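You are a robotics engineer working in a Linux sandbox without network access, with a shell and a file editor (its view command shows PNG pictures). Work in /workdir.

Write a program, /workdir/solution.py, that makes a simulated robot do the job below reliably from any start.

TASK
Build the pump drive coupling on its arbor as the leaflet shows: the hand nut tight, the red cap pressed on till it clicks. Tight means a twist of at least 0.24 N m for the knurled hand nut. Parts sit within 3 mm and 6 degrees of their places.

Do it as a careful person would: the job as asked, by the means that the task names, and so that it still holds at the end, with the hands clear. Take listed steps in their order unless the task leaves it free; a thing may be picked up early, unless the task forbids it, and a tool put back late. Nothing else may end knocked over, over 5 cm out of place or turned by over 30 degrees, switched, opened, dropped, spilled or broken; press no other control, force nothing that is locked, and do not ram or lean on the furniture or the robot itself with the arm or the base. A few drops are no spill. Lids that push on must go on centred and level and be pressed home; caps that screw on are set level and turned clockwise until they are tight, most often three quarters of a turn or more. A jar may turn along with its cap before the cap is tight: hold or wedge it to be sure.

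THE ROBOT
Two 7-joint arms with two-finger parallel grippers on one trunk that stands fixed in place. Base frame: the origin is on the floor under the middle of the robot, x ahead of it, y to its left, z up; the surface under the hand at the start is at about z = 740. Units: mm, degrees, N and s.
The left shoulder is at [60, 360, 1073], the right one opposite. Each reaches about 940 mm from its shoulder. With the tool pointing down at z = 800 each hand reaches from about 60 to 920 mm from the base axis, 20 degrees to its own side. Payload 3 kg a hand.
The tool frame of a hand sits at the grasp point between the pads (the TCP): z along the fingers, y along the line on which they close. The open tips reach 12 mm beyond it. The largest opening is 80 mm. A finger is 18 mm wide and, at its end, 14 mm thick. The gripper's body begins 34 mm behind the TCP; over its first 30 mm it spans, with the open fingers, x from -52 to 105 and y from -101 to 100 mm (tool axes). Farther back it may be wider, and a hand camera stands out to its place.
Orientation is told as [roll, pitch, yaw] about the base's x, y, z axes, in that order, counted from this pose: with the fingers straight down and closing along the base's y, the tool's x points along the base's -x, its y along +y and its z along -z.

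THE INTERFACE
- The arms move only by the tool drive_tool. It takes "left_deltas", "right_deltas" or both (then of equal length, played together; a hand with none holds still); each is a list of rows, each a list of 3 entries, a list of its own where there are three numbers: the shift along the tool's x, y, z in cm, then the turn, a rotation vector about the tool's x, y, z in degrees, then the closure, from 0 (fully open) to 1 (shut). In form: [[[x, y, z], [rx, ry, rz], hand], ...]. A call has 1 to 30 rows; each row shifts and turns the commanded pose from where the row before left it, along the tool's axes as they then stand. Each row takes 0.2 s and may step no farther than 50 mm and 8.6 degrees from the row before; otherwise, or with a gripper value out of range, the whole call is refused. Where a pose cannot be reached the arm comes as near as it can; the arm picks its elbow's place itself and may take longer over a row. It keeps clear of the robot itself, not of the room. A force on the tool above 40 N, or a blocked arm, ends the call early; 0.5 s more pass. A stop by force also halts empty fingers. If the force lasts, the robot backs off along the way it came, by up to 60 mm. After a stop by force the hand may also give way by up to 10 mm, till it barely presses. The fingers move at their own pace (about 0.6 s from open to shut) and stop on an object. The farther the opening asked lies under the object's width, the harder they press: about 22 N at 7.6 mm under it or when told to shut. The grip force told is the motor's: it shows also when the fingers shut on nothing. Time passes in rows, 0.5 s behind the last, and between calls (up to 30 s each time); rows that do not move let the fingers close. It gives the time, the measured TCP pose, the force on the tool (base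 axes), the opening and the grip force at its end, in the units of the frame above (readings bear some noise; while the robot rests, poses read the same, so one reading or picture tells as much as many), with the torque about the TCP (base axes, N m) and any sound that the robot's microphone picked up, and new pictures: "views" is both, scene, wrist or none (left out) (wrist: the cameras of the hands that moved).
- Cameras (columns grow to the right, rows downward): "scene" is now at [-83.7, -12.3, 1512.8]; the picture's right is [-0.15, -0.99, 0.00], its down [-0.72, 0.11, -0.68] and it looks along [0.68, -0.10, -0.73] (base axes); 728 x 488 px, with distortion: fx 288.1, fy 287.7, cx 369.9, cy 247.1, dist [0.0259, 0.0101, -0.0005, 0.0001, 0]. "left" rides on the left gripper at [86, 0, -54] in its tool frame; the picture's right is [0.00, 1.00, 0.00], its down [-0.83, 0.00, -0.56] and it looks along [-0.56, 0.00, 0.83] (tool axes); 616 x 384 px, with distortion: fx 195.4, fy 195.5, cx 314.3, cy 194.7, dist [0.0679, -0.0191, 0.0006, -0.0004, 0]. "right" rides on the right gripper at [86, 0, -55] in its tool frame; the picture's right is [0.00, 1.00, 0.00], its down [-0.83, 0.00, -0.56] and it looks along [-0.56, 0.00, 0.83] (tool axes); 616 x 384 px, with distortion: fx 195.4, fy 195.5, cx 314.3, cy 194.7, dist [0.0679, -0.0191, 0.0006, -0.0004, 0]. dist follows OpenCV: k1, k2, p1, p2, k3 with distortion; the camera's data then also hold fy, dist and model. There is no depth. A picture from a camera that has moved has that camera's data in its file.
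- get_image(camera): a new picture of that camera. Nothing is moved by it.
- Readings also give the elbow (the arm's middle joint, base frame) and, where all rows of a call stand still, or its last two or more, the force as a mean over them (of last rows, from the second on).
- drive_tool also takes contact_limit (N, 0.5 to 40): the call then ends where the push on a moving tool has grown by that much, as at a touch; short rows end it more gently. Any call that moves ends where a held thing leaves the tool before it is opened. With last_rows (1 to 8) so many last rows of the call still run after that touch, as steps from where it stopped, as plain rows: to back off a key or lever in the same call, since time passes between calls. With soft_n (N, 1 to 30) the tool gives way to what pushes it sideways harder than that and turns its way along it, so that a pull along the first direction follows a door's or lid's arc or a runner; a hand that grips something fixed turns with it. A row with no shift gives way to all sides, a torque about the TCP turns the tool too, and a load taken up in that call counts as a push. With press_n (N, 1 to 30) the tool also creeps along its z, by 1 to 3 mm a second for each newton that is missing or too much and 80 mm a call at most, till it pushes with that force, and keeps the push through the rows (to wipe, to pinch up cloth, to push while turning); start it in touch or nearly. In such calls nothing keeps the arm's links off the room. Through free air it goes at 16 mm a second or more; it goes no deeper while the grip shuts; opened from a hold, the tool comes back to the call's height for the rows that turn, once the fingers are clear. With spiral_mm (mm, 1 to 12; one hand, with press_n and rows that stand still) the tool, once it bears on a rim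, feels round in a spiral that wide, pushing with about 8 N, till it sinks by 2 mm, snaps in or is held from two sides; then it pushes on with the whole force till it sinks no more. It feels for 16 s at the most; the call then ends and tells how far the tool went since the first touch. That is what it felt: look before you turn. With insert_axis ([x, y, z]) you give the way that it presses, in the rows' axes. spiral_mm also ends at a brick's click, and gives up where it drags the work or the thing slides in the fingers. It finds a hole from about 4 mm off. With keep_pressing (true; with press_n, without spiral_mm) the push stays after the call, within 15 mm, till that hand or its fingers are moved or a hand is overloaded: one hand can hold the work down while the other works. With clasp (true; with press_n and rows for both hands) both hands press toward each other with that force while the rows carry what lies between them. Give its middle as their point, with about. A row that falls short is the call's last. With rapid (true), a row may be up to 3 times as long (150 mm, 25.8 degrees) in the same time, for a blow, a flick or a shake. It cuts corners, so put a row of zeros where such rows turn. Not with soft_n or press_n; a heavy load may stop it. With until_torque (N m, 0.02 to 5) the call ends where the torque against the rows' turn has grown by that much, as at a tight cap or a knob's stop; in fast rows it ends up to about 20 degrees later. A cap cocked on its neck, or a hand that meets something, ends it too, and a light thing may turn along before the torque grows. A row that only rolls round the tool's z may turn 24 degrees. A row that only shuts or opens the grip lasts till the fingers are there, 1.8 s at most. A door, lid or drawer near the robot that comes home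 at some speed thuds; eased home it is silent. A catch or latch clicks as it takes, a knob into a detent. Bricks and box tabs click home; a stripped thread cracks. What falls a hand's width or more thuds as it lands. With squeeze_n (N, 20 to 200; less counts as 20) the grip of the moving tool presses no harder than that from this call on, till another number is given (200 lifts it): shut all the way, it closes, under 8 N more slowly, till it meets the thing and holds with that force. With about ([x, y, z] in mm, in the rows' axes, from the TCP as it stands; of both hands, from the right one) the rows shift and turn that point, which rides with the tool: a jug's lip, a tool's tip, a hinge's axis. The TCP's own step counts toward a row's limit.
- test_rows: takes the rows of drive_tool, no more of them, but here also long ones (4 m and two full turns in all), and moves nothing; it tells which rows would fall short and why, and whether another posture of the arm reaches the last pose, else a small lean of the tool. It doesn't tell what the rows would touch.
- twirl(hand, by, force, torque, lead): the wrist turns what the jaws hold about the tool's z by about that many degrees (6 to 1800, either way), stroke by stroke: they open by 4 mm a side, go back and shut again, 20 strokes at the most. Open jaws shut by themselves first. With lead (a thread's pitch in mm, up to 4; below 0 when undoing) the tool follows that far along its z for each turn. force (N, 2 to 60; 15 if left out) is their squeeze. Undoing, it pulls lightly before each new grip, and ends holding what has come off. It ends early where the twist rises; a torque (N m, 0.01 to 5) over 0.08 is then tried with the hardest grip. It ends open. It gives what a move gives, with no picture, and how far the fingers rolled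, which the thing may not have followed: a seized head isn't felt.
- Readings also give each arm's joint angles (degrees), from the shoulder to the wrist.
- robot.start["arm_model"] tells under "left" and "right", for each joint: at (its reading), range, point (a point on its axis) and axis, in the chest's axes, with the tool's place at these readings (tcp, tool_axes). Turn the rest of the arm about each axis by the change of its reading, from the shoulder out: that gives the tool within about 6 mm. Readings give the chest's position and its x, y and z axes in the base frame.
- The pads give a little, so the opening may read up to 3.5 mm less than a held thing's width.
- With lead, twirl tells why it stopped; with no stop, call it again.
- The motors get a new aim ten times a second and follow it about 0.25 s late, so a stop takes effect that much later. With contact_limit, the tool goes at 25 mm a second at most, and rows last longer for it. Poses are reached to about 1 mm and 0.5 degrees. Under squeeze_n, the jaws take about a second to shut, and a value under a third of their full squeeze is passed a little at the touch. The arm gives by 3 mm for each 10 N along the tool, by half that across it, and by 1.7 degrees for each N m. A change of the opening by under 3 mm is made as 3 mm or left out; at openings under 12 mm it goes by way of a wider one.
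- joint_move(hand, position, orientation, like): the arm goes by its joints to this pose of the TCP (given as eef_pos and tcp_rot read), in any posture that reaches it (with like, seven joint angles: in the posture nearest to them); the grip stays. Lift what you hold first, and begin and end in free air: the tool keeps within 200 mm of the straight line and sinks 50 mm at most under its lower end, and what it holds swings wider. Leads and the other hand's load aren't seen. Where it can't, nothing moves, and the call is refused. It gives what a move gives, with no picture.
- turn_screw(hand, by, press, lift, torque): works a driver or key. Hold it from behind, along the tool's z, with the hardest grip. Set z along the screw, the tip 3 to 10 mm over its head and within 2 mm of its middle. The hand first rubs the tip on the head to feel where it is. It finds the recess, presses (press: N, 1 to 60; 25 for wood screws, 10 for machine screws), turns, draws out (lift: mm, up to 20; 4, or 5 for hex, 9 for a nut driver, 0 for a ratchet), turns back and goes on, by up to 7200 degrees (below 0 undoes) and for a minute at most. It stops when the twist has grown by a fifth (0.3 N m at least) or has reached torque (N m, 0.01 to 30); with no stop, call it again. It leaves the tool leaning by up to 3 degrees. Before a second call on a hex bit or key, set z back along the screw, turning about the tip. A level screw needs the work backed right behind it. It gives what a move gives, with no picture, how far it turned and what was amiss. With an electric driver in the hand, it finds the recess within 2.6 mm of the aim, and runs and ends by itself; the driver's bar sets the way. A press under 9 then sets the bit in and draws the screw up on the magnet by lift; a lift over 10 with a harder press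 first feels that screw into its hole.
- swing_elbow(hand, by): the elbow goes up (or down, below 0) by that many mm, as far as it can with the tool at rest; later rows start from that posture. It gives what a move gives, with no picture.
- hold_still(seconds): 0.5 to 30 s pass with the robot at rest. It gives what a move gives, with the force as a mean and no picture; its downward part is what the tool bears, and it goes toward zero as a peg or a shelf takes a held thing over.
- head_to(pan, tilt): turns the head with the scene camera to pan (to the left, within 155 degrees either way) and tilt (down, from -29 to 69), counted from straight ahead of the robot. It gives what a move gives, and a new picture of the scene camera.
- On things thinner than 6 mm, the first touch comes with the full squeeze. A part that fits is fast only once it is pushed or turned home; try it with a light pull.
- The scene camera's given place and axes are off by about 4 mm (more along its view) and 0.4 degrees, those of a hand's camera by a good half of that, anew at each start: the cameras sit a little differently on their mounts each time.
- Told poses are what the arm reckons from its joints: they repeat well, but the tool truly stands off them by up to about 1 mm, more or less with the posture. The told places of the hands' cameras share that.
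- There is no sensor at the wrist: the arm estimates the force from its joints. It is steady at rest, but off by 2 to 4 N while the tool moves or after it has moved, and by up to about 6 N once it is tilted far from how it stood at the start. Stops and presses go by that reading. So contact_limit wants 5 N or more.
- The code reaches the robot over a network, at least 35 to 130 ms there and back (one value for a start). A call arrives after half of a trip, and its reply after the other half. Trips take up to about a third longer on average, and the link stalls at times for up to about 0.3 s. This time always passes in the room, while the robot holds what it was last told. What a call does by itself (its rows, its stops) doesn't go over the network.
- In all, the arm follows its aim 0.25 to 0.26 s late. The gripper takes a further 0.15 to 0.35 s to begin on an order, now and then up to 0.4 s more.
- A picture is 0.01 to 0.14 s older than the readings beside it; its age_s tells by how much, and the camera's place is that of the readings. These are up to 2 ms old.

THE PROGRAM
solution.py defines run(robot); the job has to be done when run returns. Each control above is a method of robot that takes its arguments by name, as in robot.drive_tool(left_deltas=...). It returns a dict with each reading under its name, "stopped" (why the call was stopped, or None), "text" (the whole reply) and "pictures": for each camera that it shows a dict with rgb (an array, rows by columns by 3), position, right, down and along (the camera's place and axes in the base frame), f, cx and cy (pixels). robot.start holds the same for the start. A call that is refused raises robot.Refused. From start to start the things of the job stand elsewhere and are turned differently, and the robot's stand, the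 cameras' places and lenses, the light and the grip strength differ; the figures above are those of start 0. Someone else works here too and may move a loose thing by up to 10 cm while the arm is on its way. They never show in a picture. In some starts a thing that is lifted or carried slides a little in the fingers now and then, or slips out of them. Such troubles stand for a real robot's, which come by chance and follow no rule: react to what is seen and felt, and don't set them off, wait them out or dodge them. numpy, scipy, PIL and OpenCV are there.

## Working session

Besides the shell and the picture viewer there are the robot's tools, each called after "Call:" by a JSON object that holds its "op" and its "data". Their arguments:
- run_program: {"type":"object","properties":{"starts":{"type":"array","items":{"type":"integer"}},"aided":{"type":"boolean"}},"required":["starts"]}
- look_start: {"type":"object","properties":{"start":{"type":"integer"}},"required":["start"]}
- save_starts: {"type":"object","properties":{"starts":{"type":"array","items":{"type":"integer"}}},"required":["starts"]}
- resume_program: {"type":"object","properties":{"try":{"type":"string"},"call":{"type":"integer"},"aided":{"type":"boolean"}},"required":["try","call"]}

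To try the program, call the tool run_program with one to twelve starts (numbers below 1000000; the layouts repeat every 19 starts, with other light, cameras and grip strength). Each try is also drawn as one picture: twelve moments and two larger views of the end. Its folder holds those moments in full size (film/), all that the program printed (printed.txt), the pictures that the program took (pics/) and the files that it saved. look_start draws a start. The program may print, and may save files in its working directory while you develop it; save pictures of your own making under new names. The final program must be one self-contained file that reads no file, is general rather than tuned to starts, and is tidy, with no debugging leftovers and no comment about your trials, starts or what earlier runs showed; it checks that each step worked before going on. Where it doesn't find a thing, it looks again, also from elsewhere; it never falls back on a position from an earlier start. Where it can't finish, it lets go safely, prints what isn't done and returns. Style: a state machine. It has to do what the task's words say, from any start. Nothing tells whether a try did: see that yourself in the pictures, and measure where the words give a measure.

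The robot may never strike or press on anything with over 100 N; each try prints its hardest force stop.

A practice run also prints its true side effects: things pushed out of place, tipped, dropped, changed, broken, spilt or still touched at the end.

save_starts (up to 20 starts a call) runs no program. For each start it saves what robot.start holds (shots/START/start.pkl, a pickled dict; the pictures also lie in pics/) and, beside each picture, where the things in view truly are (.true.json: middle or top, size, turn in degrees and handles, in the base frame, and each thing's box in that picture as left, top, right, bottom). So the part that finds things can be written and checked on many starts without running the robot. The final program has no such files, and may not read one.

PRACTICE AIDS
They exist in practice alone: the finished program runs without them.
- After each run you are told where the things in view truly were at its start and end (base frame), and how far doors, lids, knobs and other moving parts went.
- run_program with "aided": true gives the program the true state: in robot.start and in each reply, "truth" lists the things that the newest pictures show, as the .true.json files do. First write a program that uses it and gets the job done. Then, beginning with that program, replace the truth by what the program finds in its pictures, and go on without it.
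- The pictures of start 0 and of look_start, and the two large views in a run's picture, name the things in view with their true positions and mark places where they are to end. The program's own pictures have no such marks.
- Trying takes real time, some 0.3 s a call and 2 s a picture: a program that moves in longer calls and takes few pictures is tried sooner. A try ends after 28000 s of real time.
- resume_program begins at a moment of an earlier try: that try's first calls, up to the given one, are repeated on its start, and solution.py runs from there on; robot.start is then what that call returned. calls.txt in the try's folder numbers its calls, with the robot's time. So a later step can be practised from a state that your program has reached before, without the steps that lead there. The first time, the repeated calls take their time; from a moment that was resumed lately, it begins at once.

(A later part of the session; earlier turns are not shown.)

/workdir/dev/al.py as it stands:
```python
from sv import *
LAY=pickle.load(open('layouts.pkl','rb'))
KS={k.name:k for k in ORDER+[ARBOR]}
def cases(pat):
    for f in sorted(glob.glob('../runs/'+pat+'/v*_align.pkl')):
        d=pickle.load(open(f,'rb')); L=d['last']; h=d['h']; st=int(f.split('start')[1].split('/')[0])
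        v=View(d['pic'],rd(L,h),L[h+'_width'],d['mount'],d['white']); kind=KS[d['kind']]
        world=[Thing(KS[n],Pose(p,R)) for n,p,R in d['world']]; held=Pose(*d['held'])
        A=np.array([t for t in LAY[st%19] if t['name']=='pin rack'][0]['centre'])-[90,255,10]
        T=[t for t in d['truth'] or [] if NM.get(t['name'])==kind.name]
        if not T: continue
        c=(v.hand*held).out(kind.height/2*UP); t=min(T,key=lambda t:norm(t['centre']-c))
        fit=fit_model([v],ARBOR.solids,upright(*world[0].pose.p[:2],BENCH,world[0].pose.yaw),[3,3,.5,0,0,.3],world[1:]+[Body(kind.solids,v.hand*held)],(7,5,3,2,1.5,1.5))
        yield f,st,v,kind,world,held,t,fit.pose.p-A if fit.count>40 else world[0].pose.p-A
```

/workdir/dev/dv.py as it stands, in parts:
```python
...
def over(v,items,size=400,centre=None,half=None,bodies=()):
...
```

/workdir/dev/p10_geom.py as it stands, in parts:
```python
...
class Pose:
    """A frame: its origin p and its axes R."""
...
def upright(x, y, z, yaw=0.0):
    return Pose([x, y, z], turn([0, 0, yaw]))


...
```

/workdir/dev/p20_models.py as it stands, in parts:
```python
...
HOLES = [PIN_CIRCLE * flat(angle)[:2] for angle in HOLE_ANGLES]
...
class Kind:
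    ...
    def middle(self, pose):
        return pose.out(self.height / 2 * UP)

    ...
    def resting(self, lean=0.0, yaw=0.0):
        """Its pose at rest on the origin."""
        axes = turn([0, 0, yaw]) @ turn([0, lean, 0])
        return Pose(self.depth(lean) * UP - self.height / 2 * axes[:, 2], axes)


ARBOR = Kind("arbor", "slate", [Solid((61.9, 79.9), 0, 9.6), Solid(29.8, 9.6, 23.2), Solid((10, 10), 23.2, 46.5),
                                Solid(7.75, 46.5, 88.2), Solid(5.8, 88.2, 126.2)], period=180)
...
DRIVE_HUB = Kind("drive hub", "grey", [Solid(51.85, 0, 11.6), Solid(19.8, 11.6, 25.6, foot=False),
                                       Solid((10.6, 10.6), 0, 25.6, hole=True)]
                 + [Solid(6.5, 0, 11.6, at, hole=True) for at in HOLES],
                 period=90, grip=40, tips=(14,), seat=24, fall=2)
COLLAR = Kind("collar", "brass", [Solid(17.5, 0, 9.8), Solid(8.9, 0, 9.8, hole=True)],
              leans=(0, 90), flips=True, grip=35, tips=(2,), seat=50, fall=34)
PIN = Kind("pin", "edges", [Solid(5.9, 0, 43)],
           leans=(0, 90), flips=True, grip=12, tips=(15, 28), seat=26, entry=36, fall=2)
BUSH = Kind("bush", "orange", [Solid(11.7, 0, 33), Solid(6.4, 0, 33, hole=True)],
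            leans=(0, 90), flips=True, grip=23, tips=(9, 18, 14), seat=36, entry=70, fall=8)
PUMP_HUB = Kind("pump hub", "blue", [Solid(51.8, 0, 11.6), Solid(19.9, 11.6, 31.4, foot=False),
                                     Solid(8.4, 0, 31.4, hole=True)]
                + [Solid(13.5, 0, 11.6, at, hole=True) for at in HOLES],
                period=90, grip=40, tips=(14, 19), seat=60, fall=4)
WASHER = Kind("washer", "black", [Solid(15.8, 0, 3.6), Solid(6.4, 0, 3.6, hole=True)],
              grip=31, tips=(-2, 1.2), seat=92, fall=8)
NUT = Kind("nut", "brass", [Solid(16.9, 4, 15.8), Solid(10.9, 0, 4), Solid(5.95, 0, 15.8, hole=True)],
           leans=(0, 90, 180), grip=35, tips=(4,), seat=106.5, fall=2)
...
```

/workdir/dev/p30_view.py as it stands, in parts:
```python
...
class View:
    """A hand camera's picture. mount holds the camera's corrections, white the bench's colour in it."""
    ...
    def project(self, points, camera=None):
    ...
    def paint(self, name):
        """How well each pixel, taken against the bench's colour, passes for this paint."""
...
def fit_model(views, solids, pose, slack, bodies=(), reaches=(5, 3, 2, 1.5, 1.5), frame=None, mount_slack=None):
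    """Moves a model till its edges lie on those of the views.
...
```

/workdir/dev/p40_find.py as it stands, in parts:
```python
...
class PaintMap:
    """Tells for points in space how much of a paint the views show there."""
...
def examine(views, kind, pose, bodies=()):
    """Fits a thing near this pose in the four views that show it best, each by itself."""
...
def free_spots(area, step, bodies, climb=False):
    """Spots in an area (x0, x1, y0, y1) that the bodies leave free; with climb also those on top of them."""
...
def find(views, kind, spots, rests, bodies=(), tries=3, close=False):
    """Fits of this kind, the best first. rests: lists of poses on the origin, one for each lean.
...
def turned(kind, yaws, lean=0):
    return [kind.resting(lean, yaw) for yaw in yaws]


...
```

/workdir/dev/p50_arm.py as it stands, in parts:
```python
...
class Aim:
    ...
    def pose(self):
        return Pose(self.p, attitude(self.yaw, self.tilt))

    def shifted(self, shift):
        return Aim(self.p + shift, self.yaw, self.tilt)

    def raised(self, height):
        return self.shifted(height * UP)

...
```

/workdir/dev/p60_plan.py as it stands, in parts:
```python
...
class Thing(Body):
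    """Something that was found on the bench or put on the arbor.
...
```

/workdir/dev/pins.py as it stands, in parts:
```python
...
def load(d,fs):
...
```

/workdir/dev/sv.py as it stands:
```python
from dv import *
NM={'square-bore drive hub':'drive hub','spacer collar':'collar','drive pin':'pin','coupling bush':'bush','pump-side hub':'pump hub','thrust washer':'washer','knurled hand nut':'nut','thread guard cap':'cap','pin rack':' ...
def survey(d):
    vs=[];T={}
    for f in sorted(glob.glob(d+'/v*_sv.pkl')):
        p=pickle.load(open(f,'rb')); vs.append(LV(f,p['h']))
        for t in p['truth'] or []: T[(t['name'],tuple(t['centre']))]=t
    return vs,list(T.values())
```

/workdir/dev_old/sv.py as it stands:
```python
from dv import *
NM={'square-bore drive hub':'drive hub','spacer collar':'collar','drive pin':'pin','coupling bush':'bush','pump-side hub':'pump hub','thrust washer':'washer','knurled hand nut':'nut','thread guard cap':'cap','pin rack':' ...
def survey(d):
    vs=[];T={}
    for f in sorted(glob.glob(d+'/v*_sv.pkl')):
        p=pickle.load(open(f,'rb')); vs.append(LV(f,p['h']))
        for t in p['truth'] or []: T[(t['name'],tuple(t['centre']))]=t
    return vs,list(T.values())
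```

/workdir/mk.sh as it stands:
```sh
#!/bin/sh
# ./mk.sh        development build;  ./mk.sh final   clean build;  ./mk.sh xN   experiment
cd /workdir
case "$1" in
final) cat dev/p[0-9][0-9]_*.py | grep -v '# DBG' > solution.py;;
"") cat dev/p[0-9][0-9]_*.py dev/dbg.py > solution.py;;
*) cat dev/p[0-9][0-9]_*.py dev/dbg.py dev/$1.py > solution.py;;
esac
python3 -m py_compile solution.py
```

View /tmp/b.png

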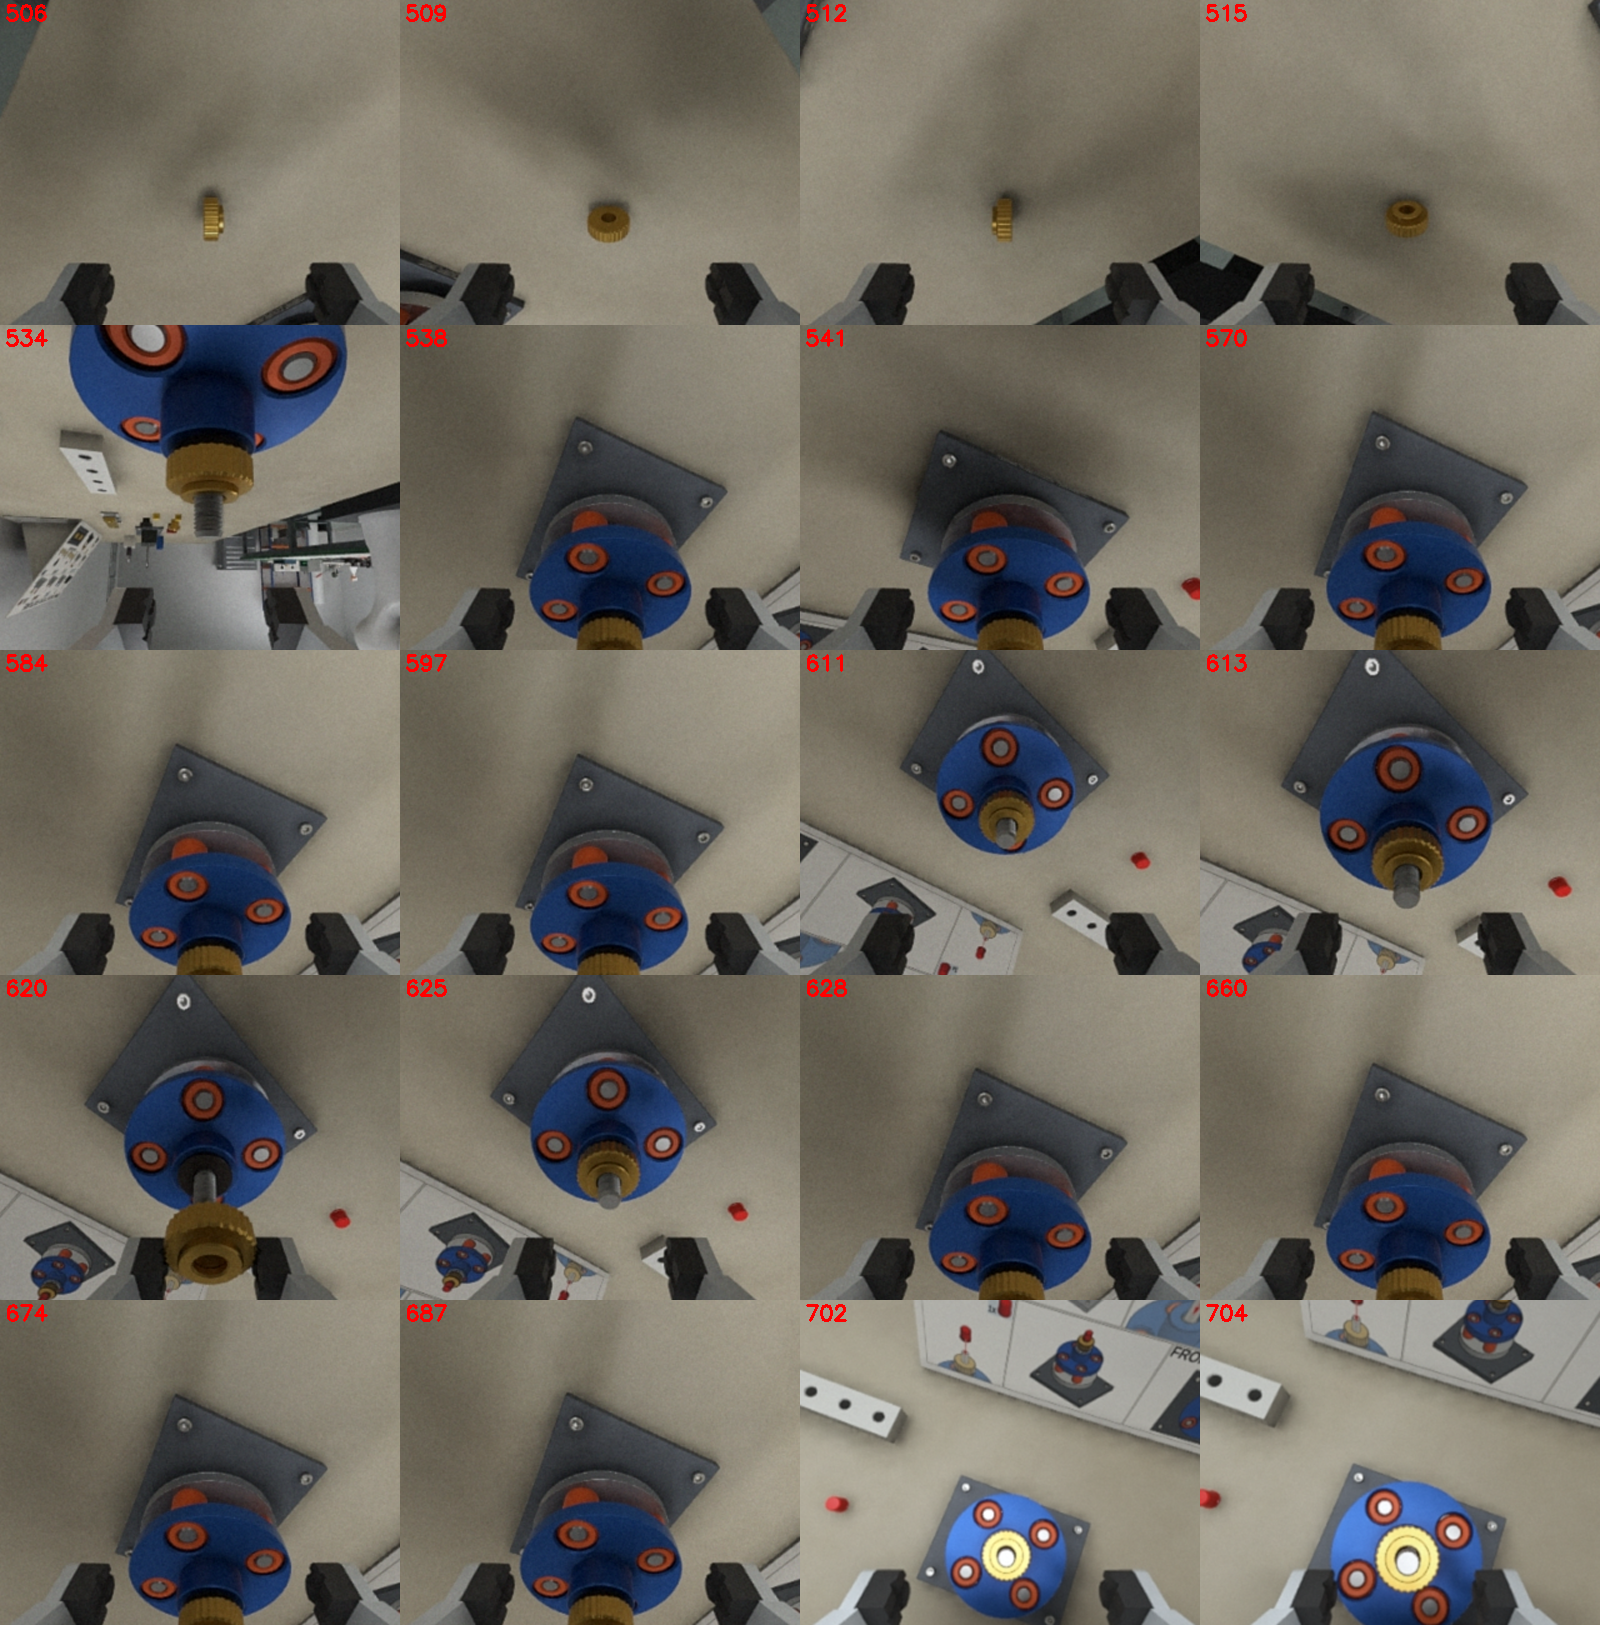

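View /tmp/a.png

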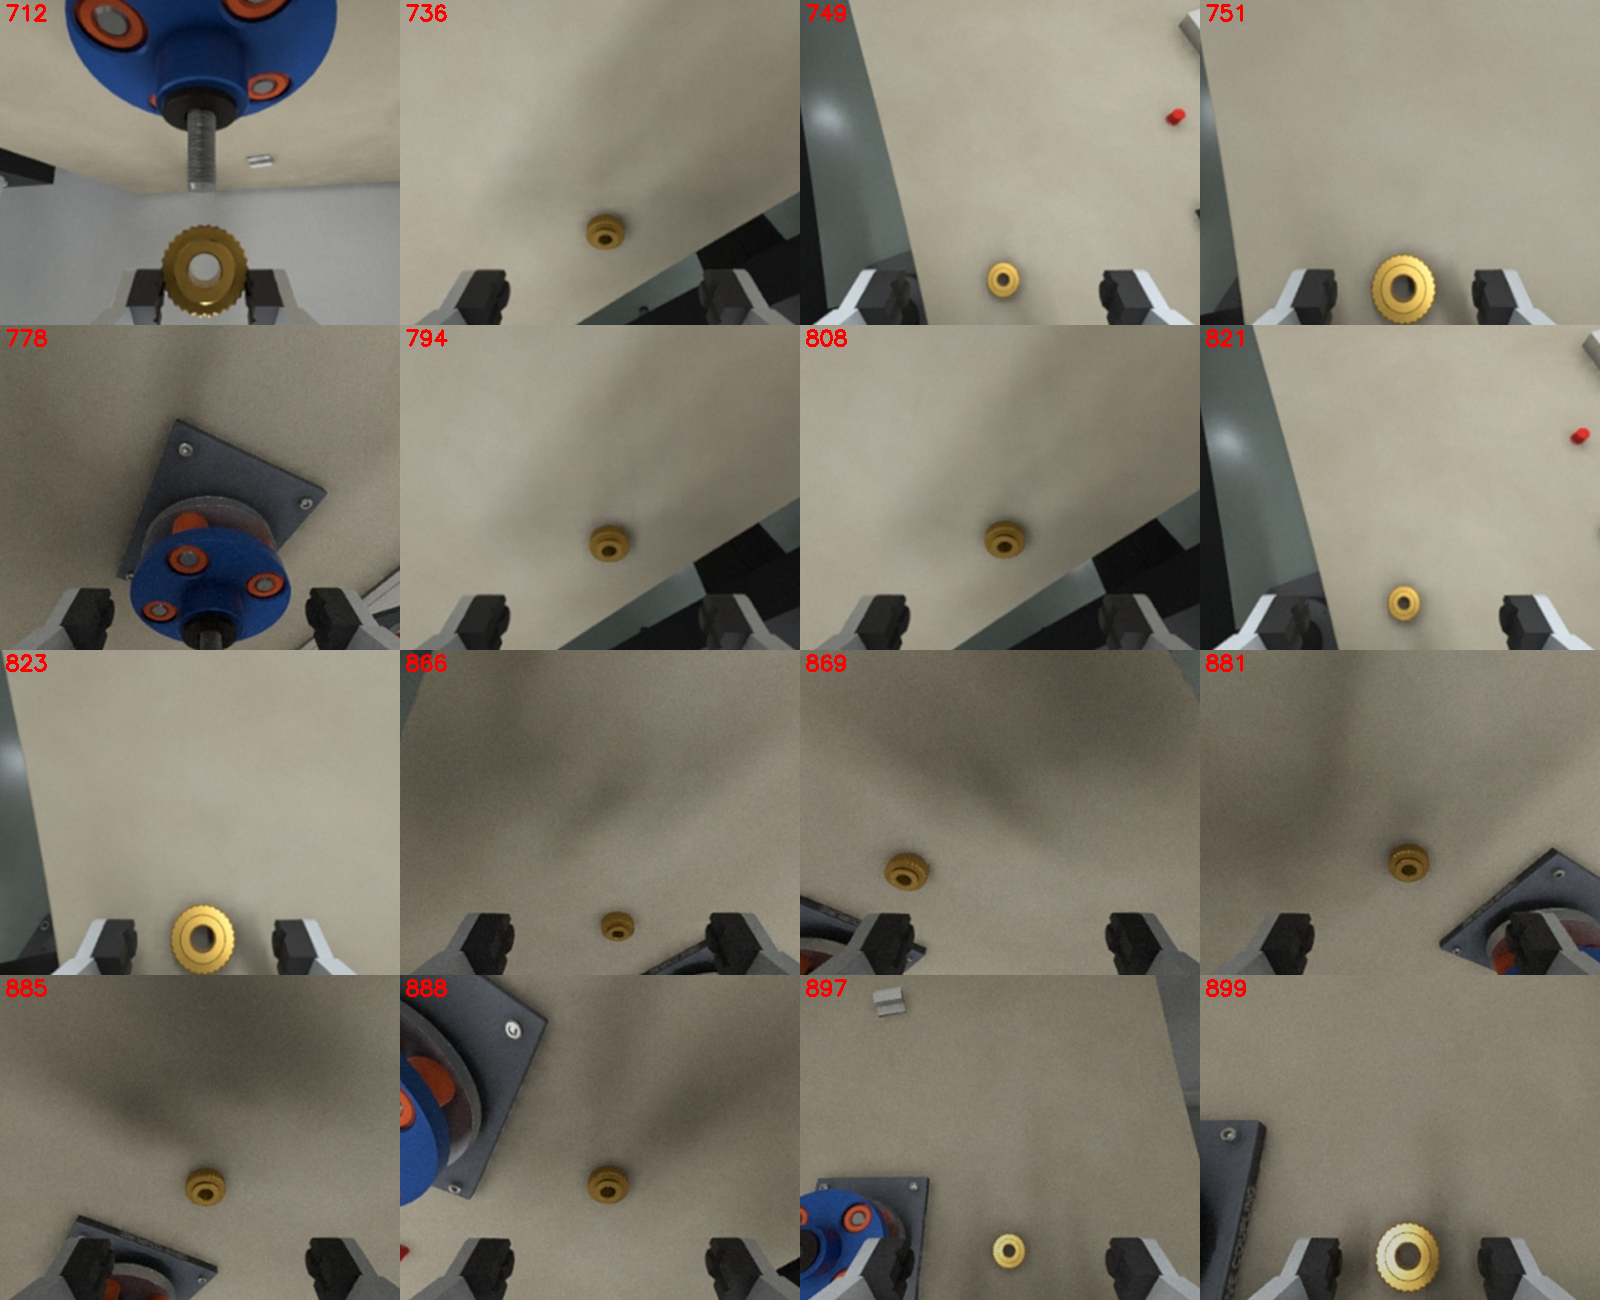

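```bash
cd /workdir/runs/048_start155; python3 - <<'E'
import glob,re
calls=[l.split() for l in open('calls.txt')]
pics=sorted(glob.glob('pics/*.png'))
gi=[int(c[0]) for c in calls if c[-1]=='get_image']
print(len(gi),len(pics),pics[:5])
pics=[p for p in pics if not p.startswith('pics/000')]
m={c:p[5:-4] for c,p in zip(gi,pics)}
inv={int(v[:3]):k for k,v in m.items()}
for n in (344,384,414,493,712,751,823,899):
    k=inv[n]; t0=float(calls[k-1][1])
    print(n,k,' '.join(f"{c[-1][0]}{float(c[1])-t0:.1f}" for c in calls[k:k+14]))
E
cd ../../dev; cat se.py st.py; sed -n 1,40p r94.py
```

```text
232 235 ['pics/000_left.png', 'pics/000_right.png', 'pics/000_scene.png', 'pics/005_right.png', 'pics/008_right.png']
344 302 d2.3 d4.1 d5.1 t5.2 d6.8 d8.0 d11.8 g11.8 d14.6 g14.6 d17.4 g17.5 d20.3 g20.4
384 340 d2.2 d3.8 d4.8 t5.4 d11.3 d13.6 d14.8 d16.5 d24.5 t24.6 d31.4 d33.5 g33.6 t33.7
414 368 d2.2 d3.9 d4.8 t5.3 d6.5 d8.3 d12.1 g12.1 d14.9 g14.9 d17.8 g17.8 d20.6 g20.6
493 443 d2.3 d3.4 d4.3 t4.8 d11.4 d12.9 d15.2 d16.3 d18.0 t20.2 d26.8 d31.3 g31.4 t31.5
712 655 d1.6 d3.8 d5.0 d14.1 d15.2 d20.9 d22.1 d39.3 d40.5 t41.3 d47.9 d48.6 d50.2 d51.5
751 693 d2.2 d4.0 d5.0 t5.3 d5.9 d8.0 d13.4 g13.4 d16.2 g16.3 d19.0 g19.1 d21.9 g21.9
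823 763 d2.2 d4.0 d5.0 t5.3 d12.0 d13.7 d20.3 d22.0 j24.6 d28.0 g28.0 d30.8 g30.9 d33.7
899 837 d2.2 d3.8 d4.8 t5.1 d11.9 d13.8 d16.0 d17.2 d18.9 d25.5 d28.3 j30.8
# dataset for seated(): first inspect views, with the part there (pos) and places that are still empty (neg)
from al import *
import re
def sets(pat):
    for d in sorted(glob.glob('../runs/'+pat)):
        st=None; states={}
        for l in open(d+'/log.txt'):
            if l.startswith('STATE'): st=l[6:].rsplit(' ',1)[0]; first=True
            m=re.match(r'   pic (\d+)',l)
            if m: states[int(m[1])]=(st,first); first=False
        al=None
        for f in sorted(glob.glob(d+'/v*.pkl')):
            s,first=states.get(int(os.path.basename(f)[1:4]),('',0))
            if f.endswith('align.pkl'): al=f
            if not(s.startswith('inspect') and first and al): continue
            A=pickle.load(open(al,'rb')); D=pickle.load(open(f,'rb')); h=D['h']
            if not D['truth'] or h!=A['h']: continue
            v=View(D['pic'],rd(D['last'],h),D['last'][h+'_width'],A['mount'],A['white'])
            world=[Thing(KS[n],Pose(p,R)) for n,p,R in A['world']]; kind=KS[A['kind']]
            job=Job.__new__(Job); job.arbor=world[0]; job.stack=world[1:]; job.tall=[]; job.holders=[]; job.loose=[]; job.arm=type('A',(),{})()
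            hp=(rd(A['last'],h)*Pose(*A['held'])).p
            place=min(job.places(),key=lambda p:norm((p.p-hp)[:2]))
            before=job.arbor.pose; job.register(v,Body(kind.solids,place)); place=job.arbor.pose*before.inverse()*place
            T=[t for t in D['truth'] if NM.get(t['name'])==kind.name and norm(t['centre']-kind.middle(place))<5]
            if not T: continue
            yield f,v,kind,place,job.bodies(),True
            if kind in(NUT,CAP): continue
            job.stack.append(Thing(kind,place))
            for p in job.places(): yield f,v,job.kind,p,job.bodies(),False
def score(v,kind,pose,bodies):
    slack=np.array([0.7,0.7,2,0,0,2*(kind.period>0)])
    fit=fit_model([v],kind.solids,pose,slack,bodies)
    return fit
if __name__=='__main__':
    R=[]
    for pat in sys.argv[2:]:
        for f,v,kind,p,b,pos in sets(pat):
            fit=score(v,kind,p,b)
            m=PaintMap([v],kind.paint,b).match(kind,fit.pose) if kind is not PIN else 1
            R.append((f,kind.name,pos,fit.support,fit.count,m))
    pickle.dump(R,open(sys.argv[1],'wb'))
"""offline test of study rounds: st.py runglob"""
from pins import *
import re,time
def studies(d):
    out=[];cur=None
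    for l in open(d+'/log.txt'):
        if l.startswith('STATE'):
            cur=None
            if l.split()[1]=='study': cur=(' '.join(l.split()[2:-1]),[]); out.append(cur)
        elif cur and l.startswith('   pic'): cur[1].append(glob.glob(d+'/v%03d_*'%int(l.split()[1]))[0])
    return [o for o in out if o[1]]
def ang(p): return np.degrees(np.arccos(np.clip(p.R[2,2],-1,1)))
if __name__=='__main__':
  for d in sorted(glob.glob('../runs/'+sys.argv[1])):
    for name,fs in studies(d)[:int(sys.argv[2])]:
        vs,A,B,loose=load(d,fs); kind=KS[name]; t0=time.time()
        B=B+loose; mid=np.mean([v.hand.p for v in vs],0)
        tg=min([b for b in B if getattr(b,'kind',0) is kind and hasattr(b,'t')],key=lambda b:norm((b.t['centre']-mid)[:2])-100*(b.t['tilt']>3)); B.remove(tg); c=np.array(tg.t['centre'])
        B=[b for b in B if not hasattr(b,'t') or b.t['tilt']<3]
        rests=[turned(kind,range(0,180,10 if kind is PIN else 15) if lean==90 else [0],lean) for lean in kind.leans]
        r=find(vs,kind,free_spots((c[0]-27,c[0]+33,c[1]-32,c[1]+28),3,B,True),rests,B,5,True)
        print(d[8:],name,len(vs),'true tilt',tg.t['tilt'],[(np.round(kind.middle(x.pose)-c,1).tolist(),round(ang(x.pose)),round(x.support,2),x.count) for x in r[:2]],round(time.time()-t0),flush=True)
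from se import *
d='../runs/041_start94'
fs=sorted(glob.glob(d+'/v*.pkl'))
log=open(d+'/log.txt').read()
M=[np.array([float(x) for x in m.split()]) for m in re.findall(r'calib \[.*?\] \S+ \S+ \[(.*?)\]',log)]
mount={'right':M[0],'left':M[1]} if fs[8].split('_')[-2]=='r' else {'left':M[0],'right':M[1]}
white={}
def V(f):
    D=pickle.load(open(f,'rb')); h=D['h']
    v=View(D['pic'],rd(D['last'],h),D['last'][h+'_width'],mount[h],white.get(h)); white[h]=v.white; return v
first=[V(f) for f in fs[:8]]
arbor=Thing(ARBOR,upright(685,-15,740)); leaf=Thing(LEAFLET,upright(852.1,-77.6,740,1),margin=8)
walls=find_walls(first,arbor.pose.p,[arbor,leaf]); print([(w.pose.yaw,w.solids[0].at[0]-500) for w in walls])
st=[V(f) for f in fs if f.endswith('st.pkl')][:4]; print([os.path.basename(f) for f in fs if f.endswith('st.pkl')][:6])
true=upright(947,262,740,89)
ims=[]
for v in st:
    fit=examine([v],DRIVE_HUB,true,[arbor,leaf]+walls); print(v.eye,fit.pose.p,fit.support,fit.count,PaintMap([v],'grey',[arbor,leaf]+walls).match(DRIVE_HUB,true))
    ims.append(over(v,[(DRIVE_HUB.solids,true)],300,v.project(true.p),90,[arbor,leaf]+walls))
    g=(v.paint('grey')*255).astype(np.uint8); v.rgb=np.dstack([g,g,g]).astype(np.float32); ims.append(over(v,[],300,v.project(true.p),90))
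ims=ims[:6]
cv2.imwrite('/tmp/a.png',np.hstack(ims)[...,::-1])

B=[arbor,leaf]+walls
for c in ((947,262),(960,270),(935,255)):
    x,y=c
    for fit in find(st,DRIVE_HUB,free_spots((x-30,x+30,y-30,y+30),6,B,True),[turned(DRIVE_HUB,[0])],B,4,True): print(c,fit.pose.p,fit.pose.yaw,fit.support,fit.count)
```

```bash
cd /workdir; grep -l "STATE study nut" runs/*/log.txt | head -40; echo; grep -h -A12 "STATE study nut" runs/*/log.txt | grep "  study" | cut -c1-150
```

```text
runs/027_start18/log.txt
runs/029_start10/log.txt
runs/029_start12/log.txt
runs/029_start16/log.txt
runs/029_start3/log.txt
runs/031_start45/log.txt
runs/038_start77/log.txt
runs/039_start55/log.txt
runs/039_start85/log.txt
runs/040_start85/log.txt
runs/046_start134/log.txt
runs/046_start136/log.txt

  study [-0.57 -0.64 -0.  ] 0 [0. 0. 1.] 0.85 err [-2.1 -1.5 -0.1] tilt 0
  study [-0.22  0.83  0.01] 0 [0. 0. 1.] 0.8 err [-0.6 -2.3 -0.1] tilt 0
  study [ 0.02 -0.14  0.01] 180 [ 0.  0. -1.] 0.79 err [-1.4  0.1 -0.1] tilt 180
  study [-1.84 -3.1  -0.48] 90 [0.69 0.73 0.  ] 0.85 err [ 1.   0.1 -1.1] tilt 90
  study [-5.59  3.67  6.61] 180 [ 0.35  0.18 -0.92] 0.67 err [1.1 1.1 0.5] tilt 159
  study [-2.41 -3.92 -5.27] 90 [0.68 0.73 0.  ] 0.7 err [-0.3 -1.2 -1.1] tilt 90
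  study [ 0.4  -0.58 -0.01] 90 [0.7  0.71 0.  ] 0.4 err [-0.1 -0.3 -1.1] tilt 90
  study [0.22 0.66 0.01] 0 [0. 0. 1.] 0.83 err [ 1.3  0.4 -0.1] tilt 0
  study [ 1.39 -0.56 -0.  ] 0 [0. 0. 1.] 0.81 err [ 2.6 -0.2 -0.1] tilt 0
  study [-0.15  0.23 -0.01] 0 [0. 0. 1.] 0.83 err [ 1.3  0.3 -0.1] tilt 0
  study [0.8  0.47 0.  ] 0 [0. 0. 1.] 0.57 err [ 1.2  1.4 -0.1] tilt 0
  study [-1.19 -0.75  0.03] 0 [0. 0. 1.] 0.87 err [-0.5  0.3 -0.1] tilt 0
  study [ 0.8  -0.49 -0.13] 0 [0. 0. 1.] 0.83 err [ 0.4 -1.9 -0.1] tilt 0
  study [ 1.63 -0.32  0.02] 0 [0. 0. 1.] 0.86 err [ 1.1 -0.7 -0.1] tilt 0
  study [ 0.36 -0.14  0.01] 0 [0. 0. 1.] 0.85 err [ 1.6 -0.1 -0.1] tilt 0
```

```bash
cd /workdir; ./mk.sh; cd dev; cat al.py | head -40; cat > r155.py <<'E'
from se import *
import json
from PIL import Image
d='../runs/048_start155'
C=np.array([[0,1,0],[-.83,0,-.56],[-.56,0,.83]]).T; C=Rotation.from_matrix(C).as_matrix()
mount={'left':np.zeros(6),'right':np.zeros(6)}; white={}
def V(n,width=80):
    f=glob.glob(d+'/pics/%03d_*.json'%n)[0]; h=f[:-5].split('_')[-1]; D=json.load(open(f)); D['rgb']=np.array(Image.open(f[:-4]+'png').convert('RGB'))
    R=np.array([D['right'],D['down'],D['along']]).T; T=Rotation.from_matrix(R@C.T).as_matrix()
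    v=View(D,Pose(np.array(D['position'])-T@np.array([86,0,-54.5]),T),width,mount[h],white.get(h)); white[h]=v.white; v.h=h; return v
ns=sorted(int(os.path.basename(f)[:3]) for f in glob.glob(d+'/pics/*.json'))[3:]
first=[V(n) for n in ns[:14]]
arb={}
for vs in (first[8:11],first[11:14]):
    fit=fit_model(vs,ARBOR.solids,upright(685,-65,740),[10,10,.7,0,0,3],reaches=(9,7,5,3,2,1.5,1.5),mount_slack=[3,3,3,.3,.3,.3])
    mount[vs[0].h]=fit.mount; arb[vs[0].h]=fit.pose
def world(h):
    a=arb[h]; W=[Thing(ARBOR,a,margin=1),Thing(DRIVE_HUB,a.raised(24)),Thing(COLLAR,a.raised(50))]
    for hole in HOLES: W+=[Thing(PIN,a*Pose([*hole,26])),Thing(BUSH,a*Pose([*hole,36]))]
    return W+[Thing(PUMP_HUB,a.raised(60)),Thing(WASHER,a.raised(92))]
if __name__=='__main__':
    print(mount,[a.p for a in arb.values()])
    vs=[V(n) for n in (506,509,512,515)]; W=world('right'); pm=PaintMap(vs,'brass',W)
    rests=[turned(NUT,range(0,180,15) if lean==90 else [0],lean) for lean in NUT.leans]
    x,y=453,-3
    for fit in find(vs,NUT,free_spots((x-30,x+30,y-30,y+30),3,W,True),rests,W,4,True): print(NUT.middle(fit.pose),fit.pose.R[:,2],fit.support,fit.count)
    ims=[]
    for yaw in (43,223):
        best=max((examine(vs,NUT,NUT.resting(90,yaw).shifted([x+a,y+b,740]),W) for a in (-3,0,3) for b in (-3,0,3)),key=lambda f:f.support)
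        print(yaw,NUT.middle(best.pose),best.pose.R[:,2],best.support,best.count,best.merit,[ (round(f.support,2),f.count) for f in [examine([v],NUT,best.pose,W) for v in vs]])
        ims.append(np.hstack([over(v,[(NUT.solids,best.pose)],380,v.project(NUT.middle(best.pose)),30,W) for v in vs]))
    row=[]
    for v in vs:
        g=(v.paint('brass')*255).astype(np.uint8); v.rgb=np.dstack([g,g,g]).astype(np.float32); row.append(over(v,[],380,v.project(NUT.middle(best.pose)),30))
    cv2.imwrite('/tmp/a.png',np.vstack(ims+[np.hstack(row)])[...,::-1])
E
python3 r155.py
```

```text
from sv import *
LAY=pickle.load(open('layouts.pkl','rb'))
KS={k.name:k for k in ORDER+[ARBOR]}
def cases(pat):
    for f in sorted(glob.glob('../runs/'+pat+'/v*_align.pkl')):
        d=pickle.load(open(f,'rb')); L=d['last']; h=d['h']; st=int(f.split('start')[1].split('/')[0])
        v=View(d['pic'],rd(L,h),L[h+'_width'],d['mount'],d['white']); kind=KS[d['kind']]
        world=[Thing(KS[n],Pose(p,R)) for n,p,R in d['world']]; held=Pose(*d['held'])
        A=np.array([t for t in LAY[st%19] if t['name']=='pin rack'][0]['centre'])-[90,255,10]
        T=[t for t in d['truth'] or [] if NM.get(t['name'])==kind.name]
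        if not T: continue
        c=(v.hand*held).out(kind.height/2*UP); t=min(T,key=lambda t:norm(t['centre']-c))
        fit=fit_model([v],ARBOR.solids,upright(*world[0].pose.p[:2],BENCH,world[0].pose.yaw),[3,3,.5,0,0,.3],world[1:]+[Body(kind.solids,v.hand*held)],(7,5,3,2,1.5,1.5))
        yield f,st,v,kind,world,held,t,fit.pose.p-A if fit.count>40 else world[0].pose.p-A
{'left': array([ 0.5 , -2.64,  1.22, -0.37,  0.11,  0.06]), 'right': array([-1.55,  0.7 ,  1.68, -0.39,  0.03,  0.05])} [array([685.35, -65.66, 740.14]), array([683.95, -63.72, 740.05])]
[455.99  -0.74 756.9 ] [-0.72 -0.69  0.  ] 0.7923331319740125 344
43 [453.03  -3.38 756.9 ] [0.73 0.68 0.  ] 0.6724010934354127 377 102.69521222515056 [(np.float64(0.63), 108), (np.float64(0.52), 116), (np.float64(0.75), 109), (np.float64(0.81), 73)]
223 [454.98   0.41 756.9 ] [-0.74 -0.68  0.  ] 0.7871743573644067 350 135.5110250775423 [(np.float64(0.74), 92), (np.float64(0.79), 73), (np.float64(0.9), 85), (np.float64(0.78), 116)]
```

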